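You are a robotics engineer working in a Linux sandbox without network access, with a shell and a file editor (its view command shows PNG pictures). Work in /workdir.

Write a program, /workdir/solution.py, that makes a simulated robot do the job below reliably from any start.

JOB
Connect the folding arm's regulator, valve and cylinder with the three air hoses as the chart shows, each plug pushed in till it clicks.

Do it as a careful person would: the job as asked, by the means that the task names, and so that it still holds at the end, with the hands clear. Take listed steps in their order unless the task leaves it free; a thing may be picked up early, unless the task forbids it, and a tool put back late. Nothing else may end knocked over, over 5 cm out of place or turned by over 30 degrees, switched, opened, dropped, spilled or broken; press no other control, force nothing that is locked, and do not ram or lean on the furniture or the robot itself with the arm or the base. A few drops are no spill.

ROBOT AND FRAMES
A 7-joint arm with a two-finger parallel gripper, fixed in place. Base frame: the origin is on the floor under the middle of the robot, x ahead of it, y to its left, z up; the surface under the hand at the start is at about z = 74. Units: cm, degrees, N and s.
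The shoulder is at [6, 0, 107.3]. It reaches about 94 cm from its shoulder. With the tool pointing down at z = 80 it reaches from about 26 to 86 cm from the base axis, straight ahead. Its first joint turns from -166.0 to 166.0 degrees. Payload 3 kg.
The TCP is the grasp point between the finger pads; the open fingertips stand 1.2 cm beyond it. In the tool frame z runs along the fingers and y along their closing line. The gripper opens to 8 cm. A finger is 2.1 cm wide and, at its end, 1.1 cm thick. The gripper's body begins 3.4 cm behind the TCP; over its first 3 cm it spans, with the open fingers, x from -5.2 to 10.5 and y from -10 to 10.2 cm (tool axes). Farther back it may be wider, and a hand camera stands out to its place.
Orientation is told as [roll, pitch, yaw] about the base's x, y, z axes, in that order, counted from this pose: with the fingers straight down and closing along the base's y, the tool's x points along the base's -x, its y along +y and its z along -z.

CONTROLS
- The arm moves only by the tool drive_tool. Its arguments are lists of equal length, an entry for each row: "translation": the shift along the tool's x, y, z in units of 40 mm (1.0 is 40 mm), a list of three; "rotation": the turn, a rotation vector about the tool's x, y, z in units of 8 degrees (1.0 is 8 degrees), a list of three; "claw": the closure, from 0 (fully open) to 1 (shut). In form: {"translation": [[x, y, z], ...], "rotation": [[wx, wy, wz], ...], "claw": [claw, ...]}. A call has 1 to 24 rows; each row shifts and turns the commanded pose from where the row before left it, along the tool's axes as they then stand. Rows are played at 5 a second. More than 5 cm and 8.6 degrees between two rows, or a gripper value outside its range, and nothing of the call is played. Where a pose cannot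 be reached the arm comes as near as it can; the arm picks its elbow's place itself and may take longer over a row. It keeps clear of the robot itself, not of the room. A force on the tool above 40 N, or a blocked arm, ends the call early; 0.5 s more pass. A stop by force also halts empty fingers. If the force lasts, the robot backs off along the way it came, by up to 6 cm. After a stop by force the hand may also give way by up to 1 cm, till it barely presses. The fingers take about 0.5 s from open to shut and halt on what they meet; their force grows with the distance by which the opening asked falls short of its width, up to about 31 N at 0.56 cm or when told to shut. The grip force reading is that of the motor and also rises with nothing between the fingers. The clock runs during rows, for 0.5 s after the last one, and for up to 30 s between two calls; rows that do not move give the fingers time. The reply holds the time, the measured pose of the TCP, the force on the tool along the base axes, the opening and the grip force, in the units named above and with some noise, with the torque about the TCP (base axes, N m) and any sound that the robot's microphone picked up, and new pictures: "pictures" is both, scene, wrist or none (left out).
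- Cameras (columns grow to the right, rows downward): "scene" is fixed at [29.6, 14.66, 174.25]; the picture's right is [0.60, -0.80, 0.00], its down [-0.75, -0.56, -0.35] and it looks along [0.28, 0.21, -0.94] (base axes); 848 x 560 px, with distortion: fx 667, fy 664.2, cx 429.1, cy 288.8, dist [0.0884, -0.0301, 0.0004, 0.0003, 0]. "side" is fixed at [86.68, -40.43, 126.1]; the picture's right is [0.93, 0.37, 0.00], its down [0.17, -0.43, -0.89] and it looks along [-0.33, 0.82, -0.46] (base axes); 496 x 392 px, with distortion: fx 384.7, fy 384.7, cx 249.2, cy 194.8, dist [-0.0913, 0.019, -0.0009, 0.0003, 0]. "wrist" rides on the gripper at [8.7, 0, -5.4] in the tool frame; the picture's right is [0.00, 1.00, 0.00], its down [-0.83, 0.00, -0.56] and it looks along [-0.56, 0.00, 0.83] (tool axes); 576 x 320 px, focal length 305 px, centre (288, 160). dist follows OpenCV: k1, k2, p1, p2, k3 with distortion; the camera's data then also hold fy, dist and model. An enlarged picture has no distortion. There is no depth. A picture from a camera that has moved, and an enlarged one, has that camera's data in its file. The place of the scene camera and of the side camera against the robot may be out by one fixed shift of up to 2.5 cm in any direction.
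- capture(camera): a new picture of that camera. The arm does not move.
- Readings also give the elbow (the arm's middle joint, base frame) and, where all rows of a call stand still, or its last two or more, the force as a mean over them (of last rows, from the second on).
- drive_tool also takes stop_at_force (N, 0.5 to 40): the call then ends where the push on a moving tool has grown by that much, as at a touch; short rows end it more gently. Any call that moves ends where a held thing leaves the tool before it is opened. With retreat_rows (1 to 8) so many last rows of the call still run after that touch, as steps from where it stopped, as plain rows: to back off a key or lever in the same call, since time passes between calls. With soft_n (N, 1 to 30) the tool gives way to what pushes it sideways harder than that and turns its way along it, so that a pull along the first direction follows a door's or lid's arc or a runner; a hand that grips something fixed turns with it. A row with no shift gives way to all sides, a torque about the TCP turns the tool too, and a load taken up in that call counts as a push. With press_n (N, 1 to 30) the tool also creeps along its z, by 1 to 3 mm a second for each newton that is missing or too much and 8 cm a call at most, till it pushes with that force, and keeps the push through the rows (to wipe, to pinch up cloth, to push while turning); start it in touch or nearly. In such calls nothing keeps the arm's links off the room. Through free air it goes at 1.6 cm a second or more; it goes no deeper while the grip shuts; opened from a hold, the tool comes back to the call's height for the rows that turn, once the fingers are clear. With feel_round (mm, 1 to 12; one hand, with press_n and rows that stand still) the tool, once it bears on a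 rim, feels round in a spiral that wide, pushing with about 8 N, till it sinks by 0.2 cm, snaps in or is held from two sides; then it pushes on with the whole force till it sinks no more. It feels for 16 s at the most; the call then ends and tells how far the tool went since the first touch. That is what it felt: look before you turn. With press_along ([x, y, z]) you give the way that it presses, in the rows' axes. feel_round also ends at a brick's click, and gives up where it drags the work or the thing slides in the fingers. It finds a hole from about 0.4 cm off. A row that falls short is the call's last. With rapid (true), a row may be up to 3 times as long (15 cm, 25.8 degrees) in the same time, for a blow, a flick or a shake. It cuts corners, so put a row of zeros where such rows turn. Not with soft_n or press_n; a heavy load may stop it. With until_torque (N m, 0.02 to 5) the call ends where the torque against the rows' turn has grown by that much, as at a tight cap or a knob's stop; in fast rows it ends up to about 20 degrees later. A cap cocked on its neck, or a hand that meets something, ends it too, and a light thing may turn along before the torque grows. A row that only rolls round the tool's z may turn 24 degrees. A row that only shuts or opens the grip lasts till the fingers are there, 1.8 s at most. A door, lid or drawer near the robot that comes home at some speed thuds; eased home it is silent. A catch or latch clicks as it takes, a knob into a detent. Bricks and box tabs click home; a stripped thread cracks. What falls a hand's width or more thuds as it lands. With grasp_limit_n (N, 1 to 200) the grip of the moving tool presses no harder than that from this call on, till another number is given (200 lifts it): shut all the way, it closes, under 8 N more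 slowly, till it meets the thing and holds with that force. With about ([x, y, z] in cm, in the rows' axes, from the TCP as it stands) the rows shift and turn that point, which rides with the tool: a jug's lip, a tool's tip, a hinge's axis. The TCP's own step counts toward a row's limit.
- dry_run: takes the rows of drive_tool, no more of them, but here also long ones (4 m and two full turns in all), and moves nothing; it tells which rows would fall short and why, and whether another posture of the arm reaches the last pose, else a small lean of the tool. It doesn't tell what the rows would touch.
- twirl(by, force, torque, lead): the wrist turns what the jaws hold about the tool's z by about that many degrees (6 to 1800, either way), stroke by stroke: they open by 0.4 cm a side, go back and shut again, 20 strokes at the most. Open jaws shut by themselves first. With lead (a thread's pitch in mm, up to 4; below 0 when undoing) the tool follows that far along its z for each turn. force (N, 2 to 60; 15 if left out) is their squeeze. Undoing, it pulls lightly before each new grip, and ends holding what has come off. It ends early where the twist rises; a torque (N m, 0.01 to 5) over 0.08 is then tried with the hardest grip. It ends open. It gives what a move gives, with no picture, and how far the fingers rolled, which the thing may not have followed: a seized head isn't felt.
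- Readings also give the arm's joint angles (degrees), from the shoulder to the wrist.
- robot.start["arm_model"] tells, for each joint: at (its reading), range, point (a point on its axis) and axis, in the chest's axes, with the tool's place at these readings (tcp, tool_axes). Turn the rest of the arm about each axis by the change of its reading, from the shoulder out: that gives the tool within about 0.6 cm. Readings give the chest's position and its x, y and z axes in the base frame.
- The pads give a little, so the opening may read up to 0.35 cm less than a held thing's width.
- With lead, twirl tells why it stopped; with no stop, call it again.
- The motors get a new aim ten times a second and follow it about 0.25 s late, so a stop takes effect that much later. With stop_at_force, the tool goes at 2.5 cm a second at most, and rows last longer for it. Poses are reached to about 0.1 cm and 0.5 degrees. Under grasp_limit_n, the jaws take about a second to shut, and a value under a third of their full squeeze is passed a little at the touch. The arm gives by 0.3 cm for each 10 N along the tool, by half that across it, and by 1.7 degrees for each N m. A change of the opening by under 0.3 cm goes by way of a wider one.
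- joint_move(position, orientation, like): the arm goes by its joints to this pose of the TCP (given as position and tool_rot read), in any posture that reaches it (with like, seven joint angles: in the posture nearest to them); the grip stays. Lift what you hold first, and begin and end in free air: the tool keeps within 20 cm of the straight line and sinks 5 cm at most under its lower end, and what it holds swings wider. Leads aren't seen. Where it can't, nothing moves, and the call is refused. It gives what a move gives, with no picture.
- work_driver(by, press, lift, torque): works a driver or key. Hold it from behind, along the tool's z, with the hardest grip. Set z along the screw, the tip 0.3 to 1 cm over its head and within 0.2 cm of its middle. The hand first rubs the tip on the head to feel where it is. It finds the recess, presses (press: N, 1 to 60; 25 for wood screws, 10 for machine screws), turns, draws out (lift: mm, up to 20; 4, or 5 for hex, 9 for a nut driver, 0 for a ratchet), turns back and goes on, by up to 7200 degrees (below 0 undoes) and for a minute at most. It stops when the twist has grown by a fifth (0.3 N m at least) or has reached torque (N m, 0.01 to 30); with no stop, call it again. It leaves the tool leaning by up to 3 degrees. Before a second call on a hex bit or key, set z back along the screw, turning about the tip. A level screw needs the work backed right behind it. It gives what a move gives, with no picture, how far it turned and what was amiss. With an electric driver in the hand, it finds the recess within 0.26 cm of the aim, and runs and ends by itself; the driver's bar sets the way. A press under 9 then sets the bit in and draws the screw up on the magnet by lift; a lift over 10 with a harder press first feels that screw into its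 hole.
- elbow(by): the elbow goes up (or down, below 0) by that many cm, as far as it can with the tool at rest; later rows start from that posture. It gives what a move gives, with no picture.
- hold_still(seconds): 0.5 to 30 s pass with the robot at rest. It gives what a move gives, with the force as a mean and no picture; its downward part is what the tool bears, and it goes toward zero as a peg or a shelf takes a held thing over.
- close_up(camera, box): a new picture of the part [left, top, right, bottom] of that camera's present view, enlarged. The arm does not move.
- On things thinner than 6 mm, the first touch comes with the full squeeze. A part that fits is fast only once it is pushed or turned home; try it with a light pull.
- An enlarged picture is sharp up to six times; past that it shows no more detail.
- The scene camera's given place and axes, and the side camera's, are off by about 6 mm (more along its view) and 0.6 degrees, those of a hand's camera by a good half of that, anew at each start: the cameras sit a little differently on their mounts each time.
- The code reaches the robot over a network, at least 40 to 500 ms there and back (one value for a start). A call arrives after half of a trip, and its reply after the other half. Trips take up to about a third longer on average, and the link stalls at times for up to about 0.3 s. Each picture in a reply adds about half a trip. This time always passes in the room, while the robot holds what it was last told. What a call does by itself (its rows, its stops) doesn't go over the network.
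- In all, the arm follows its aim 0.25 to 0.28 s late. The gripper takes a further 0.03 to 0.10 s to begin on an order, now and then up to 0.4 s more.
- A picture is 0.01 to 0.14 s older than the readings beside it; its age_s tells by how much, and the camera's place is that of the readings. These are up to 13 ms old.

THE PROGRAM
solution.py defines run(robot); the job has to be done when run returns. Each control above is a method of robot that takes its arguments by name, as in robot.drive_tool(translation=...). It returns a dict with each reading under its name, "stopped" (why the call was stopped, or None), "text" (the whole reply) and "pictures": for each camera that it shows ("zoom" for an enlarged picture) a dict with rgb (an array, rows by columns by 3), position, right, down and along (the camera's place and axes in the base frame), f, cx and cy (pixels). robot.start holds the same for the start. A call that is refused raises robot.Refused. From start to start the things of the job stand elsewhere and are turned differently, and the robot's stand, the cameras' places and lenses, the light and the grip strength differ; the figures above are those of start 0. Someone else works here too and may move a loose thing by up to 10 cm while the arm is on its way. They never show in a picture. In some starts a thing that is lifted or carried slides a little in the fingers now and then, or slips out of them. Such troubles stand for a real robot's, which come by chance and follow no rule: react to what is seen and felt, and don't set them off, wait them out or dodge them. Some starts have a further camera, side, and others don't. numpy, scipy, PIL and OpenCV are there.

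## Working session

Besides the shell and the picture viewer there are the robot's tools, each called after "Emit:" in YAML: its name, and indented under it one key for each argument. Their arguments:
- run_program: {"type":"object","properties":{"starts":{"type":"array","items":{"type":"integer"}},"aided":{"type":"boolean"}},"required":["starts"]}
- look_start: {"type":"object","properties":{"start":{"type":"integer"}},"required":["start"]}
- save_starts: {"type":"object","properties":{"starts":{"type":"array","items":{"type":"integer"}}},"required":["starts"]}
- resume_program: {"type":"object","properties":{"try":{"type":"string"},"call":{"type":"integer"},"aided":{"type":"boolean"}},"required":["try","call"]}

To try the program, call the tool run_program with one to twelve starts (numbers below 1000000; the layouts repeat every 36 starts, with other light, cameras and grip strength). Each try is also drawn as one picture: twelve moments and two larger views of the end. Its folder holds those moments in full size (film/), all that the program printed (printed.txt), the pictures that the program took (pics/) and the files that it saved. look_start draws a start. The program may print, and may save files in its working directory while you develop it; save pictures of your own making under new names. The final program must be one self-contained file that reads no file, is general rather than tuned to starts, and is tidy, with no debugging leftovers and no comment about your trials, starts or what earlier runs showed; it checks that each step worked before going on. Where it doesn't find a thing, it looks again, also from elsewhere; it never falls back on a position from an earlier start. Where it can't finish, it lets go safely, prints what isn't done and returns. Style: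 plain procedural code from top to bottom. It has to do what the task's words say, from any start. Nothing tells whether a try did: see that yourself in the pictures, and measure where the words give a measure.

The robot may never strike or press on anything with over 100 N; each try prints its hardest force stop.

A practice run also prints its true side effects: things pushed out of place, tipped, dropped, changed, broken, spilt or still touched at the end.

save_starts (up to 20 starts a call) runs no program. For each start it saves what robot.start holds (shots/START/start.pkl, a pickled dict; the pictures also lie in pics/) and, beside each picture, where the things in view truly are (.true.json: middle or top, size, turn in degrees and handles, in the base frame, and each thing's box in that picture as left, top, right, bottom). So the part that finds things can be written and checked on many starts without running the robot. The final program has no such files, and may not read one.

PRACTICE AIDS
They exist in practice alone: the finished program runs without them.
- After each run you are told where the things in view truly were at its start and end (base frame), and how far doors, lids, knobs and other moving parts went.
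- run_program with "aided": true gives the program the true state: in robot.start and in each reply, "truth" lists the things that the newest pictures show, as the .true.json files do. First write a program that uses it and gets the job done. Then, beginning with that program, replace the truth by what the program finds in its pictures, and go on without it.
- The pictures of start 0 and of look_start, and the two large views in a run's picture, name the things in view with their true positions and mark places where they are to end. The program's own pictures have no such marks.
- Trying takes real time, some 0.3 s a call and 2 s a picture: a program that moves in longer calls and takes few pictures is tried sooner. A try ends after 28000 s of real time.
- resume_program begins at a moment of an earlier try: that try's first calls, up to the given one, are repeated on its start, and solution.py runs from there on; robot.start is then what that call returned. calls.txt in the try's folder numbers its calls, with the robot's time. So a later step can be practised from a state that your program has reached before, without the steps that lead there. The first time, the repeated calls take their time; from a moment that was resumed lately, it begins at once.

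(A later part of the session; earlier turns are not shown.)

Emit:
run_program:
  starts: [0,1,3,4,8,10,12,13,14,19,20,25]
  aided: true

```text
start 0: the program ran to its end; ended at 34 s after 27 calls; force stops 0; side effects: none; picture: runs/010_start0/film.png
truly, at the start (base frame, cm): blue air hose middle [25.8, 45.5, 74.3]; blue hose plug middle [30.0, 60.5, 74.7], turned -55.0 degrees; blue hose plug middle [41.3, 44.0, 74.7], turned -55.0 degrees; red air hose middle [69.4, 11.5, 74.4]; red hose plug middle [74.5, 26.2, 74.7], turned -59.0 degrees; red hose plug middle [84.9, 9.1, 74.7], turned -59.0 degrees; yellow air hose middle [52.8, 25.6, 74.4]; yellow hose plug middle [51.1, 41.2, 74.7], turned -34.0 degrees; yellow hose plug middle [67.7, 30.1, 74.7], turned -34.0 degrees
truly, at the end (base frame, cm): blue air hose middle [25.8, 45.5, 74.3]; blue hose plug middle [30.0, 60.5, 74.7], turned -55.0 degrees; blue hose plug middle [41.3, 44.0, 74.7], turned -55.0 degrees; red air hose middle [69.4, 11.5, 74.4]; red hose plug middle [74.5, 26.2, 74.7], turned -59.0 degrees; red hose plug middle [84.9, 9.1, 74.7], turned -59.0 degrees; yellow air hose middle [52.8, 25.6, 74.4]; yellow hose plug middle [51.1, 41.2, 74.7], turned -34.0 degrees; yellow hose plug middle [67.7, 30.1, 74.7], turned -34.0 degrees
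rough rail 0.5 [62.4 46.2  0. ] 45.0
plate 0.45 [0.1  2.25 0.  ] 0.0
ports [ 0.037  0.594 -0.077  0.005  0.011 -0.27   0.637 -0.043  0.294 -0.06 ] 32 0.22
ports [ 0.037  0.596 -0.077  0.006  0.014 -0.27   0.637 -0.045  0.294 -0.06 ] 32 0.225
ports [ 0.037  0.596 -0.077  0.006  0.014 -0.27   0.637 -0.045  0.294 -0.061] 32 0.225
True True
FRAME [60.44 48.35 73.92] 45.01 [ 0.01 -0.27  0.64 -0.05  0.29 -0.06]
[-21.6  26.7  30.6  10.   -5.    0. ] [97.0, 6.3, -30.1, 114.5, 4.7, 64.8, 9.7] [8.84, 10.91, 137.83]
[-13.8  10.   33.5   0.  -20.    0. ] [82.6, 24.8, -40.1, 88.0, 14.8, 93.0, -4.5] [13.88, 18.12, 133.33]
[-22.5 -16.   32.4   0.   -5.    0. ] [71.6, 2.7, -48.4, 115.6, 0.0, 67.5, -21.5] [14.22, 4.78, 139.16]
[-16.2 -37.4  31.5 -15.  -15.    0. ] [32.2, 50.5, -43.8, 53.4, 24.5, 98.8, -32.3] [33.0, 10.07, 122.57]

start 1: the program ran to its end; ended at 41 s after 27 calls; force stops 0; side effects: none; picture: runs/010_start1/film.png
truly, at the start (base frame, cm): blue air hose middle [31.1, 30.2, 74.6]; blue hose plug middle [37.4, 44.3, 74.7], turned -64.0 degrees; blue hose plug middle [46.3, 26.8, 74.8], turned -64.0 degrees; red air hose middle [59.0, -1.2, 74.3]; red hose plug middle [61.3, 14.2, 74.7], turned -49.0 degrees; red hose plug middle [74.6, -0.8, 74.7], turned -49.0 degrees; yellow air hose middle [43.1, 23.8, 74.4]; yellow hose plug middle [46.9, 39.3, 74.7], turned -52.0 degrees; yellow hose plug middle [58.4, 22.9, 74.7], turned -54.0 degrees
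truly, at the end (base frame, cm): blue air hose middle [31.1, 30.2, 74.6]; blue hose plug middle [37.4, 44.3, 74.7], turned -64.0 degrees; blue hose plug middle [46.3, 26.8, 74.8], turned -64.0 degrees; red air hose middle [59.0, -1.2, 74.3]; red hose plug middle [61.3, 14.2, 74.7], turned -49.0 degrees; red hose plug middle [74.6, -0.8, 74.7], turned -49.0 degrees; yellow air hose middle [43.1, 23.8, 74.4]; yellow hose plug middle [46.9, 39.3, 74.7], turned -52.0 degrees; yellow hose plug middle [58.4, 22.9, 74.7], turned -54.0 degrees
rough rail 0.46 [54.4 39.3  0. ] 45.0
plate 0.44 [ 0.85 -3.75  0.  ] 0.0
ports [-0.121  1.003  0.061 -0.022  0.525 -0.218 -0.232  0.091  0.279  0.111] 32 0.158
ports [-0.121  1.002  0.06  -0.022  0.527 -0.22  -0.232  0.087  0.273  0.112] 32 0.162
ports [-0.12   1.002  0.061 -0.022  0.528 -0.219 -0.232  0.087  0.272  0.112] 32 0.159
True True
FRAME [56.89 37.89 74.06] 44.98 [ 0.53 -0.22 -0.23  0.09  0.27  0.11]
[-21.6  26.7  30.6  10.   -5.    0. ] [126.4, -23.1, -55.4, 135.1, -19.0, 64.6, 27.9] [16.17, -2.4, 138.46]
[-13.8  10.   33.5   0.  -20.    0. ] [149.5, -10.2, -99.9, 112.4, -7.9, 86.2, 8.2] [16.25, 3.48, 138.14]
[-22.5 -16.   32.4   0.   -5.    0. ] [137.1, 16.8, -126.6, 129.4, 11.3, 65.2, -41.1] [7.31, 7.78, 139.13]
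[-16.2 -37.4  31.5 -15.  -15.    0. ] [148.6, -38.5, -131.5, 76.0, -31.9, 92.3, -13.2] [29.45, -7.04, 128.6]

start 3: the program ran to its end; ended at 46 s after 27 calls; force stops 0; side effects: none; picture: runs/010_start3/film.png
truly, at the start (base frame, cm): blue air hose middle [32.7, 29.0, 74.6]; blue hose plug middle [29.9, 43.3, 74.7], turned -34.0 degrees; blue hose plug middle [47.5, 35.3, 74.7], turned -30.0 degrees; red air hose middle [57.3, 8.6, 74.4]; red hose plug middle [66.2, 21.4, 74.7], turned -75.0 degrees; red hose plug middle [71.5, 2.1, 74.7], turned -75.0 degrees; yellow air hose middle [37.1, 23.7, 74.4]; yellow hose plug middle [43.4, 38.1, 74.7], turned -63.0 degrees; yellow hose plug middle [51.8, 20.8, 74.7], turned -60.0 degrees
truly, at the end (base frame, cm): blue air hose middle [32.7, 29.0, 74.6]; blue hose plug middle [29.9, 43.3, 74.7], turned -34.0 degrees; blue hose plug middle [47.5, 35.3, 74.7], turned -30.0 degrees; red air hose middle [57.3, 8.6, 74.4]; red hose plug middle [66.2, 21.4, 74.7], turned -75.0 degrees; red hose plug middle [71.5, 2.1, 74.7], turned -75.0 degrees; yellow air hose middle [37.1, 23.7, 74.4]; yellow hose plug middle [43.4, 38.1, 74.7], turned -63.0 degrees; yellow hose plug middle [51.8, 20.8, 74.7], turned -60.0 degrees
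rough rail 0.45 [55.9 39.8  0. ] 45.0
plate 0.46 [-1.5   2.95  0.  ] 0.5
ports [ 0.749 -0.106 -0.007 -0.566 -0.011 -0.149  0.235 -0.438 -0.109  0.265] 32 0.124
ports [ 0.748 -0.107 -0.005 -0.56  -0.018 -0.143  0.236 -0.428 -0.096  0.266] 35 0.113
ports [ 0.747 -0.108 -0.005 -0.56  -0.018 -0.144  0.236 -0.429 -0.096  0.266] 35 0.113
True True
FRAME [53.37 41.3  73.99] 44.94 [-0.02 -0.14  0.24 -0.43 -0.1   0.27]
[-21.6  26.7  30.6  10.   -5.    0. ] [100.1, -10.6, -26.2, 132.1, -3.3, 62.0, 21.1] [9.31, 2.2, 139.73]
[-13.8  10.   33.5   0.  -20.    0. ] [86.5, 3.1, -36.5, 112.3, 3.6, 85.3, 4.0] [11.35, 7.83, 138.66]
[-22.5 -16.   32.4   0.   -5.    0. ] [76.5, -23.0, -52.8, 132.5, -21.3, 68.3, -9.5] [10.71, -8.92, 138.1]
[-16.2 -37.4  31.5 -15.  -15.    0. ] [49.1, 35.5, -58.0, 87.6, 20.7, 85.6, -40.5] [25.75, 11.94, 130.42]

start 4: the program ran to its end; ended at 48 s after 27 calls; force stops 0; side effects: none; picture: runs/010_start4/film.png
truly, at the start (base frame, cm): blue air hose middle [23.6, 50.3, 74.4]; blue hose plug middle [29.3, 64.8, 74.7], turned -61.0 degrees; blue hose plug middle [38.9, 47.3, 74.7], turned -61.0 degrees; red air hose middle [42.4, 14.4, 73.7]; red hose plug middle [50.1, 27.9, 74.7], turned -69.0 degrees; red hose plug middle [57.0, 9.1, 74.8], turned -70.0 degrees; yellow air hose middle [48.9, 23.4, 74.5]; yellow hose plug middle [44.3, 38.4, 74.7], turned -22.0 degrees; yellow hose plug middle [62.7, 30.6, 74.7], turned -23.0 degrees
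truly, at the end (base frame, cm): blue air hose middle [23.6, 50.3, 74.4]; blue hose plug middle [29.3, 64.8, 74.7], turned -61.0 degrees; blue hose plug middle [38.9, 47.3, 74.7], turned -61.0 degrees; red air hose middle [42.4, 14.4, 73.7]; red hose plug middle [50.1, 27.9, 74.7], turned -69.0 degrees; red hose plug middle [57.0, 9.1, 74.8], turned -70.0 degrees; yellow air hose middle [48.9, 23.4, 74.5]; yellow hose plug middle [44.3, 38.4, 74.7], turned -22.0 degrees; yellow hose plug middle [62.7, 30.6, 74.7], turned -23.0 degrees
rough rail 0.49 [52.5 46.2  0. ] 45.0
plate 0.47 [1.6 0.  0. ] 0.0
ports [ 0.48   0.904 -0.033  0.006  0.276 -0.139 -0.528 -0.169  0.507  0.01 ] 32 0.116
ports [ 0.478  0.9   -0.032  0.012  0.266 -0.135 -0.525 -0.158  0.523  0.013] 34 0.103
ports [ 0.478  0.9   -0.032  0.012  0.265 -0.134 -0.525 -0.158  0.524  0.013] 34 0.105
True True
FRAME [53.29 48.35 73.97] 45.01 [ 0.27 -0.13 -0.52 -0.16  0.52  0.01]
[-21.6  26.7  30.6  10.   -5.    0. ] [140.5, 4.2, -66.4, 119.2, 6.3, 64.0, 15.9] [6.38, 9.4, 138.68]
[-13.8  10.   33.5   0.  -20.    0. ] [110.4, 24.4, -64.9, 98.5, 21.4, 91.8, -4.5] [7.25, 18.09, 134.57]
[-22.5 -16.   32.4   0.   -5.    0. ] [101.0, -26.0, -67.7, 127.7, -26.3, 70.4, 2.1] [15.69, -9.31, 136.67]
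[-16.2 -37.4  31.5 -15.  -15.    0. ] [147.8, -39.2, -119.7, 82.6, -34.2, 92.7, -0.4] [29.46, -6.23, 129.4]

start 8: the program ran to its end; ended at 34 s after 27 calls; force stops 0; side effects: none; picture: runs/010_start8/film.png
truly, at the start (base frame, cm): blue air hose middle [28.7, 29.5, 74.0]; blue hose plug middle [29.1, 44.8, 74.8], turned -41.0 degrees; blue hose plug middle [42.9, 33.2, 74.9], turned -32.0 degrees; red air hose middle [70.8, 2.4, 74.4]; red hose plug middle [63.9, 16.4, 74.7], turned -14.0 degrees; red hose plug middle [83.4, 11.7, 74.7], turned -14.0 degrees; yellow air hose middle [35.7, 36.5, 74.4]; yellow hose plug middle [45.3, 48.8, 74.7], turned -78.0 degrees; yellow hose plug middle [49.6, 29.2, 74.7], turned -79.0 degrees
truly, at the end (base frame, cm): blue air hose middle [28.7, 29.5, 74.0]; blue hose plug middle [29.1, 44.8, 74.8], turned -41.0 degrees; blue hose plug middle [42.9, 33.2, 74.9], turned -32.0 degrees; red air hose middle [70.8, 2.4, 74.4]; red hose plug middle [63.9, 16.4, 74.7], turned -14.0 degrees; red hose plug middle [83.4, 11.7, 74.7], turned -14.0 degrees; yellow air hose middle [35.7, 36.5, 74.4]; yellow hose plug middle [45.3, 48.8, 74.7], turned -78.0 degrees; yellow hose plug middle [49.6, 29.2, 74.7], turned -79.0 degrees
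rough rail 0.46 [56.4 44.3  0. ] 45.0
plate 0.5 [ 0.6 -0.5  0. ] 0.0
ports [ 0.142  0.493  0.036 -0.079  0.108 -0.397 -0.209 -0.205  0.224  0.059] 32 0.284
ports [ 0.142  0.494  0.04  -0.087  0.098 -0.389 -0.206 -0.194  0.247  0.058] 33 0.288
ports [ 0.142  0.495  0.04  -0.087  0.098 -0.388 -0.207 -0.192  0.247  0.058] 33 0.288
True True
FRAME [56.94 44.79 74.04] 44.91 [ 0.1  -0.39 -0.21 -0.19  0.25  0.06]
[-21.6  26.7  30.6  10.   -5.    0. ] [105.4, -2.8, -34.6, 124.0, -0.2, 62.9, 15.9] [9.07, 6.08, 139.02]
[-13.8  10.   33.5   0.  -20.    0. ] [94.2, 16.6, -49.3, 100.2, 12.2, 89.5, -3.2] [11.22, 14.59, 136.24]
[-22.5 -16.   32.4   0.   -5.    0. ] [86.1, -12.0, -61.9, 124.6, -13.2, 66.7, -14.1] [12.96, -3.01, 138.95]
[-16.2 -37.4  31.5 -15.  -15.    0. ] [43.5, 43.0, -54.6, 73.6, 25.0, 92.0, -38.4] [28.96, 12.35, 127.16]

start 10: the program ran to its end; ended at 37 s after 27 calls; force stops 0; side effects: none; picture: runs/010_start10/film.png
truly, at the start (base frame, cm): blue air hose middle [33.5, 48.7, 74.4]; blue hose plug middle [43.9, 60.3, 74.7], turned -81.0 degrees; blue hose plug middle [46.8, 40.6, 74.7], turned -81.0 degrees; red air hose middle [76.1, -3.4, 74.4]; red hose plug middle [74.4, 12.1, 74.7], turned -34.0 degrees; red hose plug middle [91.1, 1.0, 74.7], turned -34.0 degrees; yellow air hose middle [53.7, 15.8, 74.4]; yellow hose plug middle [47.3, 30.0, 74.7], turned -16.0 degrees; yellow hose plug middle [66.5, 24.6, 74.7], turned -16.0 degrees
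truly, at the end (base frame, cm): blue air hose middle [33.5, 48.7, 74.4]; blue hose plug middle [43.9, 60.3, 74.7], turned -81.0 degrees; blue hose plug middle [46.8, 40.6, 74.7], turned -81.0 degrees; red air hose middle [76.1, -3.4, 74.4]; red hose plug middle [74.4, 12.1, 74.7], turned -34.0 degrees; red hose plug middle [91.1, 1.0, 74.7], turned -34.0 degrees; yellow air hose middle [53.7, 15.8, 74.4]; yellow hose plug middle [47.3, 30.0, 74.7], turned -16.0 degrees; yellow hose plug middle [66.5, 24.6, 74.7], turned -16.0 degrees
rough rail 0.48 [64.3 36.3  0. ] 45.0
plate 0.47 [-0.4  0.5  0. ] 0.0
ports [ 1.127  0.796 -0.007  0.071  0.138  0.504 -0.301 -0.293  0.558 -0.158] 32 0.167
ports [ 1.122  0.796 -0.016  0.077  0.137  0.471 -0.296 -0.345  0.557 -0.162] 35 0.178
ports [ 1.122  0.796 -0.016  0.076  0.137  0.472 -0.296 -0.343  0.558 -0.162] 35 0.177
True True
FRAME [63.93 37.77 73.98] 45.08 [ 0.14  0.47 -0.3  -0.34  0.56 -0.16]
[-21.6  26.7  30.6  10.   -5.    0. ] [80.4, -8.2, -19.7, 130.5, -2.7, 62.0, 7.2] [9.36, 2.71, 139.46]
[-13.8  10.   33.5   0.  -20.    0. ] [70.6, 12.5, -32.5, 101.4, 4.2, 88.1, -8.4] [14.75, 11.34, 136.6]
[-22.5 -16.   32.4   0.   -5.    0. ] [53.3, 3.1, -41.9, 115.9, -0.6, 65.9, -33.6] [15.51, 3.21, 138.42]
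[-18.3 -35.3  31.5 -15.  -15.    0. ] [25.2, 46.7, -41.9, 59.0, 19.8, 95.2, -39.7] [33.03, 6.61, 124.26]

start 12: the program ran to its end; ended at 34 s after 27 calls; force stops 0; side effects: none; picture: runs/010_start12/film.png
truly, at the start (base frame, cm): blue air hose middle [55.9, 4.7, 74.3]; blue hose plug middle [60.1, 19.8, 74.7], turned -55.0 degrees; blue hose plug middle [71.5, 3.3, 74.7], turned -55.0 degrees; red air hose middle [54.9, -38.6, 74.3]; red hose plug middle [66.0, -28.1, 74.7], turned -88.0 degrees; red hose plug middle [67.7, -47.5, 74.7], turned -85.0 degrees; yellow air hose middle [62.7, -15.5, 74.4]; yellow hose plug middle [76.0, -8.0, 74.7], turned -100.0 degrees; yellow hose plug middle [73.4, -25.4, 74.7], turned -90.0 degrees
truly, at the end (base frame, cm): blue air hose middle [55.9, 4.7, 74.3]; blue hose plug middle [60.1, 19.8, 74.7], turned -55.0 degrees; blue hose plug middle [71.5, 3.3, 74.7], turned -55.0 degrees; red air hose middle [54.9, -38.6, 74.3]; red hose plug middle [66.0, -28.1, 74.7], turned -88.0 degrees; red hose plug middle [67.7, -47.5, 74.7], turned -85.0 degrees; yellow air hose middle [62.7, -15.5, 74.4]; yellow hose plug middle [76.0, -8.0, 74.7], turned -100.0 degrees; yellow hose plug middle [73.4, -25.4, 74.7], turned -90.0 degrees
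rough rail 0.49 [ 78.  -10.7   0. ] 2.5
plate 0.46 [3.81 2.52 0.  ] -2.5
ports [ 0.238 -0.491  0.001  0.038 -0.369 -0.088  0.999 -0.011  0.259  0.056] 32 0.127
ports [ 0.237 -0.491 -0.     0.038 -0.37  -0.091  0.999 -0.014  0.263  0.056] 32 0.128
ports [ 0.237 -0.491 -0.001  0.037 -0.37  -0.092  0.999 -0.015  0.262  0.056] 32 0.128
True True
FRAME [81.92 -8.52 74.  ] 0.04 [-0.37 -0.09  1.   -0.01  0.26  0.06]
[-21.6  26.7  30.6  10.   -5.    0. ] [11.1, 8.3, 7.5, 110.6, -0.3, 66.3, 8.5] [18.29, 3.59, 137.37]
[-13.8  10.   33.5   0.  -20.    0. ] [1.1, 25.8, 0.0, 79.6, 0.5, 94.4, 0.9] [27.36, 0.28, 132.27]
[-22.5 -16.   32.4   0.   -5.    0. ] [-14.6, 10.3, -9.9, 105.8, -0.5, 68.4, -24.0] [18.7, -4.87, 136.88]
[-20.2 -34.4  31.5 -15.  -15.    0. ] [-28.0, 44.5, -14.8, 53.3, 4.1, 97.2, -25.0] [29.58, -14.71, 124.28]

start 13: the program ran to its end; ended at 39 s after 27 calls; force stops 0; side effects: none; picture: runs/010_start13/film.png
truly, at the start (base frame, cm): blue air hose middle [28.9, 62.3, 74.4]; blue hose plug middle [39.8, 73.5, 74.7], turned -84.0 degrees; blue hose plug middle [41.9, 53.6, 74.7], turned -84.0 degrees; red air hose middle [67.4, 12.9, 74.4]; red hose plug middle [76.0, 25.5, 74.7], turned -76.0 degrees; red hose plug middle [81.8, 6.9, 74.7], turned -73.0 degrees; yellow air hose middle [56.9, 28.6, 74.4]; yellow hose plug middle [53.3, 40.9, 74.7], turned -31.0 degrees; yellow hose plug middle [66.9, 39.4, 74.7], turned -4.0 degrees
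truly, at the end (base frame, cm): blue air hose middle [28.9, 62.3, 74.4]; blue hose plug middle [39.8, 73.5, 74.7], turned -84.0 degrees; blue hose plug middle [41.9, 53.6, 74.7], turned -84.0 degrees; red air hose middle [67.4, 12.9, 74.4]; red hose plug middle [76.0, 25.5, 74.7], turned -76.0 degrees; red hose plug middle [81.8, 6.9, 74.7], turned -73.0 degrees; yellow air hose middle [56.9, 28.6, 74.4]; yellow hose plug middle [53.3, 40.9, 74.7], turned -31.0 degrees; yellow hose plug middle [66.9, 39.4, 74.7], turned -4.0 degrees
rough rail 0.45 [61.9 48.7  0. ] 45.0
plate 0.45 [-1.22  0.2   0.  ] 0.5
ports [-0.005  0.497 -0.002 -0.578  0.194  0.09  -0.476  0.58   0.097  0.36 ] 32 0.145
ports [-0.005  0.496 -0.002 -0.579  0.195  0.088 -0.477  0.575  0.094  0.36 ] 32 0.15
ports [-0.005  0.496 -0.002 -0.58   0.195  0.087 -0.477  0.574  0.094  0.36 ] 32 0.149
True True
FRAME [60.49 48.34 74.  ] 44.92 [ 0.2   0.09 -0.48  0.57  0.09  0.36]
[-21.6  26.7  30.6  10.   -5.    0. ] [118.7, 8.9, -52.4, 114.4, 8.8, 65.0, 7.4] [7.07, 11.84, 138.08]
[-13.8  10.   33.5   0.  -20.    0. ] [91.2, 30.5, -53.4, 86.3, 21.6, 95.5, -9.3] [12.08, 20.35, 132.0]
[-22.5 -16.   32.4   0.   -5.    0. ] [94.4, 4.4, -72.1, 116.6, 2.4, 66.5, -23.8] [13.21, 5.59, 138.66]
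[-16.2 -37.4  31.5 -15.  -15.    0. ] [35.3, 52.6, -50.8, 53.1, 29.5, 100.5, -33.9] [32.91, 10.95, 122.56]

start 14: the program ran to its end; ended at 45 s after 27 calls; force stops 0; side effects: none; picture: runs/010_start14/film.png
truly, at the start (base frame, cm): blue air hose middle [25.2, 29.1, 74.2]; blue hose plug middle [34.6, 41.5, 74.7], turned -77.0 degrees; blue hose plug middle [39.2, 22.1, 74.7], turned -76.0 degrees; red air hose middle [71.0, -7.4, 74.4]; red hose plug middle [64.0, 6.5, 74.7], turned -13.0 degrees; red hose plug middle [83.5, 2.0, 74.7], turned -13.0 degrees; yellow air hose middle [46.4, 18.1, 74.4]; yellow hose plug middle [55.2, 32.3, 74.7], turned -77.0 degrees; yellow hose plug middle [59.7, 12.8, 74.7], turned -77.0 degrees
truly, at the end (base frame, cm): blue air hose middle [25.2, 29.1, 74.2]; blue hose plug middle [34.6, 41.5, 74.7], turned -77.0 degrees; blue hose plug middle [39.2, 22.1, 74.7], turned -76.0 degrees; red air hose middle [71.0, -7.4, 74.4]; red hose plug middle [64.0, 6.5, 74.7], turned -13.0 degrees; red hose plug middle [83.5, 2.0, 74.7], turned -13.0 degrees; yellow air hose middle [46.4, 18.1, 74.4]; yellow hose plug middle [55.2, 32.3, 74.7], turned -77.0 degrees; yellow hose plug middle [59.7, 12.8, 74.7], turned -77.0 degrees
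rough rail 0.51 [61.9 33.9  0. ] 45.0
plate 0.48 [-1.32  1.55  0.  ] -0.5
ports [ 0.585 -0.34  -0.009  0.528 -0.078  0.179 -0.168 -0.147 -0.254 -0.138] 32 0.121
ports [ 0.585 -0.34  -0.008  0.526 -0.078  0.181 -0.169 -0.143 -0.256 -0.136] 32 0.125
ports [ 0.585 -0.34  -0.008  0.526 -0.078  0.181 -0.169 -0.143 -0.256 -0.136] 32 0.125
True True
FRAME [60.49 34.2  73.99] 45.03 [-0.08  0.18 -0.17 -0.14 -0.26 -0.14]
[-21.6  26.7  30.6  10.   -5.    0. ] [107.9, -22.6, -43.7, 138.9, -16.2, 63.5, 20.0] [13.36, -4.43, 138.74]
[-13.8  10.   33.5   0.  -20.    0. ] [103.9, 4.5, -64.7, 112.7, 1.7, 85.2, -6.9] [11.61, 7.72, 138.43]
[-22.5 -16.   32.4   0.   -5.    0. ] [89.8, -20.8, -75.2, 122.9, -24.1, 69.3, -18.3] [13.8, -9.71, 137.3]
[-16.2 -37.4  31.5 -15.  -15.    0. ] [150.9, -50.2, -126.7, 59.1, -42.4, 100.9, -16.2] [32.9, -7.67, 123.74]

start 19: the program ran to its end; ended at 39 s after 27 calls; force stops 0; side effects: none; picture: runs/010_start19/film.png
truly, at the start (base frame, cm): blue air hose middle [29.1, 42.5, 74.4]; blue hose plug middle [38.0, 55.4, 74.7], turned -74.0 degrees; blue hose plug middle [43.4, 36.1, 74.7], turned -74.0 degrees; red air hose middle [76.4, -4.0, 74.4]; red hose plug middle [71.1, 10.6, 74.7], turned -20.0 degrees; red hose plug middle [89.9, 3.8, 74.7], turned -20.0 degrees; yellow air hose middle [49.1, 26.2, 74.4]; yellow hose plug middle [54.5, 40.9, 74.7], turned -60.0 degrees; yellow hose plug middle [64.5, 23.5, 74.7], turned -60.0 degrees
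truly, at the end (base frame, cm): blue air hose middle [29.1, 42.5, 74.4]; blue hose plug middle [38.0, 55.4, 74.7], turned -74.0 degrees; blue hose plug middle [43.4, 36.1, 74.7], turned -74.0 degrees; red air hose middle [76.4, -4.0, 74.4]; red hose plug middle [71.1, 10.6, 74.7], turned -20.0 degrees; red hose plug middle [89.9, 3.8, 74.7], turned -20.0 degrees; yellow air hose middle [49.1, 26.2, 74.4]; yellow hose plug middle [54.5, 40.9, 74.7], turned -60.0 degrees; yellow hose plug middle [64.5, 23.5, 74.7], turned -60.0 degrees
rough rail 0.48 [64.8 38.8  0. ] 45.0
plate 0.47 [-1.15 -0.25  0.  ] 0.0
ports [-0.089  0.141  0.048  0.041  0.108 -0.132 -0.406  0.002 -0.027 -0.042] 32 0.154
ports [-0.089  0.141  0.047  0.042  0.108 -0.132 -0.406  0.002 -0.028 -0.042] 32 0.151
ports [-0.089  0.141  0.047  0.042  0.108 -0.132 -0.405  0.002 -0.028 -0.042] 32 0.151
True True
FRAME [64.03 37.87 74.05] 45.04 [ 0.11 -0.13 -0.41  0.   -0.03 -0.04]
[-21.6  26.7  30.6  10.   -5.    0. ] [56.9, -7.4, 2.7, 129.5, 1.0, 63.3, 4.2] [7.82, 3.64, 139.88]
[-13.8  10.   33.5   0.  -20.    0. ] [45.9, 11.1, -5.4, 100.7, -0.6, 88.1, -4.6] [16.17, 9.63, 136.91]
[-22.5 -16.   32.4   0.   -5.    0. ] [29.2, 2.2, -17.1, 116.2, -2.2, 65.7, -32.0] [15.31, 2.23, 138.6]
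[-18.3 -35.3  31.5 -15.  -15.    0. ] [16.0, 43.3, -24.7, 58.2, 8.4, 94.1, -34.7] [33.09, 4.34, 125.2]

start 20: the program ran to its end; ended at 34 s after 27 calls; force stops 0; side effects: none; picture: runs/010_start20/film.png
truly, at the start (base frame, cm): blue air hose middle [39.6, 41.0, 74.4]; blue hose plug middle [50.1, 52.6, 74.7], turned -82.0 degrees; blue hose plug middle [52.9, 32.7, 74.7], turned -82.0 degrees; red air hose middle [61.4, 9.2, 74.3]; red hose plug middle [63.9, 24.5, 74.8], turned -49.0 degrees; red hose plug middle [77.0, 9.5, 74.7], turned -49.0 degrees; yellow air hose middle [56.0, 31.5, 74.4]; yellow hose plug middle [54.4, 44.6, 74.7], turned -41.0 degrees; yellow hose plug middle [69.6, 31.6, 74.7], turned -40.0 degrees
truly, at the end (base frame, cm): blue air hose middle [39.6, 41.0, 74.4]; blue hose plug middle [50.1, 52.6, 74.7], turned -82.0 degrees; blue hose plug middle [52.9, 32.7, 74.7], turned -82.0 degrees; red air hose middle [61.4, 9.2, 74.3]; red hose plug middle [63.9, 24.5, 74.8], turned -49.0 degrees; red hose plug middle [77.0, 9.5, 74.7], turned -49.0 degrees; yellow air hose middle [56.0, 31.5, 74.4]; yellow hose plug middle [54.4, 44.6, 74.7], turned -41.0 degrees; yellow hose plug middle [69.6, 31.6, 74.7], turned -40.0 degrees
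rough rail 0.47 [63.7 42.4  0. ] 42.5
plate 0.48 [1.12 1.11 0.  ] 3.0
ports [ 0.646  0.467  0.033 -0.534  0.462  0.087 -0.735 -0.094 -0.122  0.205] 32 0.114
ports [ 0.647  0.467  0.027 -0.531  0.47   0.077 -0.732 -0.105 -0.14   0.206] 34 0.13
ports [ 0.647  0.467  0.027 -0.53   0.469  0.077 -0.732 -0.106 -0.14   0.207] 34 0.128
True True
FRAME [63.91 44.8  74.03] 44.97 [ 0.47  0.08 -0.73 -0.11 -0.14  0.21]
[-21.6  26.7  30.6  10.   -5.    0. ] [98.7, 3.8, -35.8, 117.5, 3.5, 64.6, 6.4] [9.43, 9.18, 138.55]
[-13.8  10.   33.5   0.  -20.    0. ] [81.9, 25.9, -45.0, 88.2, 15.4, 93.2, -10.5] [14.56, 18.04, 133.1]
[-22.5 -16.   32.4   0.   -5.    0. ] [71.7, 9.0, -55.5, 112.0, 5.2, 67.6, -30.4] [15.49, 7.18, 137.91]
[-18.5 -35.5  31.5 -15.  -15.    0. ] [32.2, 49.1, -46.6, 56.7, 24.9, 97.7, -35.8] [32.76, 9.65, 123.78]

start 25: the program ran to its end; ended at 49 s after 27 calls; force stops 0; side effects: none; picture: runs/010_start25/film.png
truly, at the start (base frame, cm): blue air hose middle [23.4, 41.6, 74.4]; blue hose plug middle [31.5, 54.8, 74.7], turned -71.0 degrees; blue hose plug middle [37.8, 36.6, 74.7], turned -68.0 degrees; red air hose middle [64.5, 2.1, 74.4]; red hose plug middle [65.3, 17.7, 74.7], turned -43.0 degrees; red hose plug middle [80.0, 4.0, 74.7], turned -43.0 degrees; yellow air hose middle [44.7, 25.7, 74.4]; yellow hose plug middle [44.5, 41.1, 74.7], turned -40.0 degrees; yellow hose plug middle [59.9, 29.0, 74.7], turned -38.0 degrees
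truly, at the end (base frame, cm): blue air hose middle [23.4, 41.6, 74.4]; blue hose plug middle [31.5, 54.8, 74.7], turned -71.0 degrees; blue hose plug middle [37.8, 36.6, 74.7], turned -68.0 degrees; red air hose middle [64.5, 2.1, 74.4]; red hose plug middle [65.3, 17.7, 74.7], turned -43.0 degrees; red hose plug middle [80.0, 4.0, 74.7], turned -43.0 degrees; yellow air hose middle [44.7, 25.7, 74.4]; yellow hose plug middle [44.5, 41.1, 74.7], turned -40.0 degrees; yellow hose plug middle [59.9, 29.0, 74.7], turned -38.0 degrees
rough rail 0.44 [53.9 39.8  0. ] 45.0
plate 0.45 [0.68 1.53 0.  ] -0.5
ports [-0.052 -0.095 -0.003  0.517 -0.055 -0.09   0.314  0.083 -0.019 -0.367] 32 0.154
ports [-0.052 -0.095 -0.003  0.517 -0.054 -0.09   0.314  0.084 -0.02  -0.368] 32 0.155
ports [-0.052 -0.095 -0.003  0.517 -0.054 -0.09   0.314  0.084 -0.02  -0.368] 32 0.155
True True
FRAME [53.37 41.27 74.  ] 45.02 [-0.05 -0.09  0.31  0.08 -0.02 -0.37]
[-21.6  26.7  30.6  10.   -5.    0. ] [112.7, -12.2, -38.4, 132.3, -6.4, 62.3, 23.5] [10.9, 1.63, 139.72]
[-13.8  10.   33.5   0.  -20.    0. ] [99.1, 4.1, -49.4, 112.0, 4.4, 85.2, 2.7] [11.03, 8.42, 138.5]
[-22.5 -16.   32.4   0.   -5.    0. ] [83.8, -28.4, -58.5, 132.6, -26.9, 71.0, -4.4] [11.86, -11.68, 137.07]
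[-16.2 -37.4  31.5 -15.  -15.    0. ] [140.1, -36.7, -119.9, 86.0, -33.9, 90.7, -6.9] [27.85, -8.9, 130.05]
```

```bash
cd /workdir && ls && cat src/a_head.py src/b_move.py
```

```text
ba.py
col.py
geo.py
lib.py
mk.py
mont.py
mp.py
pics
runs
shots
solution.py
src
start0
t_rough.py
tri.py
v
"""Connect the regulator, the valve and the cylinder with the three air hoses.

The hand camera finds the rail and is calibrated on its six ports. From then on all is told in the
rail's frame: the origin is on the bench under the mouth of port B, x points into the ports, y to
the left and z up. A pose is [x, y, z, heading, tilt, roll] in cm and degrees; with a positive tilt
the fingers point forward and the camera hangs low behind them.
"""
import cv2
import numpy as np
from scipy import ndimage
from scipy.optimize import least_squares
from scipy.spatial.transform import Rotation

# The chart: each hose with its left and its right port.
CHART = {"blue": ("OUT", "P"), "yellow": ("B", "UP"), "red": ("A", "DOWN")}
COLOURS = tuple(CHART)

# The rail and what stands on it.
BENCH_HEIGHT = 74.0
PORT_Y = {"OUT": 16.5, "P": 4.5, "B": 0.0, "A": -4.5, "DOWN": -16.0, "UP": -29.0}
PORT_Z = 5.15
PLATE = np.array([[0.4, -41.5, 0.0], [9.4, 24.5, 0.8]])
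FIXTURES = np.array([
    PLATE,
    [[1.0, 14.2, 0.8], [5.6, 18.8, 13.1]],     # regulator
    [[0.3, 14.5, 8.5], [1.0, 18.5, 12.5]],     # its gauge
    [[1.6, 14.8, 13.1], [5.0, 18.2, 16.6]],    # its knob
    [[2.5, 18.8, 4.3], [4.1, 21.6, 6.0]],      # its inlet
    [[1.0, -7.0, 0.8], [5.6, 7.0, 8.4]],       # valve
    [[1.6, -7.8, 8.4], [5.0, 5.0, 11.4]],      # its solenoid
    [[1.0, -41.0, 0.8], [5.8, -14.0, 8.4]],    # cylinder
    [[10.0, -45.0, 0.0], [40.0, 28.0, 27.0]],  # where the chart stands
] + [[[0.0, y - 1.0, PORT_Z - 1.0], [1.0, y + 1.0, PORT_Z + 1.1]] for y in PORT_Y.values()])

# A plug, measured from the middle of its hexagon along its axis.
HEX_HALF, HEX_RADIUS, HEX_FLAT = 1.35, 0.85, 0.74
TIP, FERRULE_END, HOSE_RADIUS = 2.75, -2.3, 0.33

# The arm and the hand, in the base frame and the tool frame.
SHOULDER = np.array([6.0, 0.0, 107.3])
FINGERS_DOWN = np.diag([-1.0, 1.0, -1.0])
CAMERA_PLACE = np.array([8.7, 0.0, -5.35])
CAMERA_AXES = np.array([[0.0, 1.0, 0.0], [-0.8275, 0.0, -0.5614], [-0.5614, 0.0, 0.8275]])
FINGER_ROW = 254    # below this row the fingers are in the hand camera's picture
FULL_GAP = 8.0
UP = np.array([0.0, 0.0, 1.0])


# ---------------------------------------------------------------- geometry

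def turn(heading, tilt=0.0, roll=0.0):
    """The axes (columns) of a frame whose x points along the heading and rises by the tilt."""
    return Rotation.from_euler("ZYX", [heading, -tilt, roll], degrees=True).as_matrix()


def tool_axes(pose):
    return turn(*pose[3:]) @ FINGERS_DOWN


def shifted(pose, by):
    return np.r_[pose[:3] + by, pose[3:]]


def wrapped(heading):
    """The heading in the range through which the wrist can turn."""
    return (heading + 150.0) % 360.0 - 150.0


def port_mouth(port):
    return np.array([0.0, PORT_Y[port], PORT_Z])


def box_distance(points, box):
    """The signed distance of points from a box that is given by two corners."""
    beyond = np.maximum(box[0] - points, points - box[1])
    return np.linalg.norm(np.maximum(beyond, 0.0), axis=-1) + np.minimum(beyond.max(axis=-1), 0.0)


def spare_reach(bot, pose):
    """By how much the arm could stretch farther at this pose."""
    along = bot["axes"] @ tool_axes(pose)[:, 2]
    to_wrist = bot["origin"] + bot["axes"] @ pose[:3] - 20.7 * along - SHOULDER
    axial = to_wrist @ along
    return 71.0 - np.hypot(axial, np.linalg.norm(to_wrist - axial * along) - 8.8)


# ---------------------------------------------------------------- moving

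def take_reply(bot, reply):
    bot["reply"] = reply
    bot["heard"] += " " + str(reply.get("heard") or "")
    return reply


def tool_pose(bot):
    reply = bot["reply"]
    place = bot["axes"].T @ (np.array(reply["position"]) - bot["origin"])
    axes = bot["axes"].T @ Rotation.from_euler("xyz", reply["tool_rot"], degrees=True).as_matrix()
    heading, pitch, roll = Rotation.from_matrix(axes).as_euler("ZYX", degrees=True)
    return np.r_[place, wrapped(heading), -pitch, roll]


def rows_through(start, poses, step):
    """The rows for drive_tool that lead from the start through the poses."""
    shifts, turns = [], []
    for goal in poses:
        way = goal - start
        count = int(max(np.linalg.norm(way[:3]) / step, np.linalg.norm(way[3:]) / 6.5)) + 1
        for row in range(count):
            here, there = start + way * row / count, start + way * (row + 1) / count
            axes = tool_axes(here)
            shifts.append((axes.T @ (there[:3] - here[:3]) / 4.0).tolist())
            spin = Rotation.from_matrix(axes.T @ tool_axes(there)).as_rotvec(degrees=True)
            turns.append((spin / 8.0).tolist())
        start = goal
    return shifts, turns


def move(bot, *poses, step=4.0, rest=0, **options):
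    """Go through the poses in straight lines. Tells whether the arm got to the end."""
    shifts, turns = rows_through(tool_pose(bot), poses, step)
    shifts += [[0.0, 0.0, 0.0]] * rest
    turns += [[0.0, 0.0, 0.0]] * rest
    for first in range(0, len(shifts), 24):
        part = slice(first, first + 24)
        reply = take_reply(bot, bot["robot"].drive_tool(
            translation=shifts[part], rotation=turns[part],
            claw=[bot["claw"]] * len(shifts[part]), **options))
        if reply["stopped"]:
            print("   stop:", reply["stopped"], tool_pose(bot).round(1), "goal", poses[-1].round(1))  #dev
            return False
    return True


def settle_on(bot, pose, within=0.08, **options):
    """Take out what the arm's friction leaves of the way to a pose close by."""
    for _ in range(3):
        miss = pose - tool_pose(bot)
        if np.linalg.norm(miss[:3]) < within and np.abs(miss[3:]).max() < 0.8:
            break
        if not move(bot, pose - 0.25 * miss, **options):
            return False
    return True


def set_gap(bot, gap):
    """Open or shut the fingers where they stand, and tell the opening that they then have."""
    bot["claw"] = float(np.clip(1.0 - gap / FULL_GAP, 0.0, 1.0))
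    still = [[0.0, 0.0, 0.0]] * 3
    reply = bot["robot"].drive_tool(translation=still, rotation=still, claw=[bot["claw"]] * 3)
    return take_reply(bot, reply)["finger_gap"]


# ---------------------------------------------------------------- cameras

def make_view(bot, picture, on_hand=True):
    """A picture with its camera in the working frame, and the hand camera's mount put right."""
    axes = np.array([picture["right"], picture["down"], picture["along"]], float) @ bot["axes"]
    view = {
        "rgb": np.asarray(picture["rgb"]),
        "place": bot["axes"].T @ (np.asarray(picture["position"], float) - bot["origin"]),
        "axes": axes,
        "focal": np.array([picture["f"], picture.get("fy", picture["f"])], float),
        "centre": np.array([picture["cx"], picture["cy"]], float) - 0.5,
        "dist": np.asarray(picture.get("dist", np.zeros(5)), float),
    }
    return remounted(view, bot["mount"]) if on_hand else view


def remounted(view, mount):
    """The view of a camera that is shifted and turned on its mount, along its own axes."""
    axes = Rotation.from_rotvec(mount[3:], degrees=True).as_matrix().T @ view["axes"]
    return dict(view, place=view["place"] + mount[:3] @ view["axes"], axes=axes)


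def project(view, points):
    """The pixels of points, and their depths."""
    local = (points - view["place"]) @ view["axes"].T
    depth = local[..., 2]
    flat = local[..., :2] / np.maximum(depth, 0.1)[..., None]
    if view["dist"].any():
        square = np.minimum((flat ** 2).sum(axis=-1, keepdims=True), 1.5)
        flat = flat * (1.0 + view["dist"][0] * square + view["dist"][1] * square ** 2)
    return flat * view["focal"] + view["centre"], depth


def sample(view, image, points):
    """What an image of this view holds at a grid of points; 0 outside the picture."""
    pixels = project(view, points)[0].astype(np.float32)
    return cv2.remap(image, pixels[..., 0], pixels[..., 1], cv2.INTER_LINEAR)


def ramp(values, low, high):
    return np.clip((values - low) / (high - low), 0.0, 1.0)


def colour_maps(rgb):
    """For each hose colour, how much each pixel has it, from 0 to 1."""
    r, g, b = np.moveaxis(rgb.astype(np.float32) + 5.0, 2, 0)
    redness = (r - g) / (r + g)
    return {
        "blue": ramp((b - g) / (b + g), 0.06, 0.18),
        "red": ramp(redness, 0.14, 0.34) * (1.0 - ramp((g - b) / (g + b), 0.22, 0.36)),
        "yellow": ramp((g - b) / (g + b), 0.22, 0.46) * ramp(redness, -0.14, -0.06),
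    }


def aiming_pose(bot, target, heading, tilt, roll, distance, low=0.0):
    """The pose from which the hand camera sees the target, drawn in where it is out of reach."""
    axes = tool_axes(np.r_[0.0, 0.0, 0.0, heading, tilt, roll])
    sight = axes @ (CAMERA_AXES[2] + low * CAMERA_AXES[1])
    place = target - distance * sight / np.linalg.norm(sight) - axes @ CAMERA_PLACE
    pose = np.r_[place, heading, tilt, roll]
    inward = bot["axes"].T @ (SHOULDER - bot["origin"]) - place
    inward[2] = 0.0
    for _ in range(40):
        if spare_reach(bot, pose) > 1.0:
            break
        pose = shifted(pose, inward / np.linalg.norm(inward))
    return pose


def hand_view(bot):
    return make_view(bot, bot["robot"].capture(camera="wrist")["pictures"]["wrist"])


def view_from(bot, pose):
    move(bot, pose, rest=2)
    return hand_view(bot)
```

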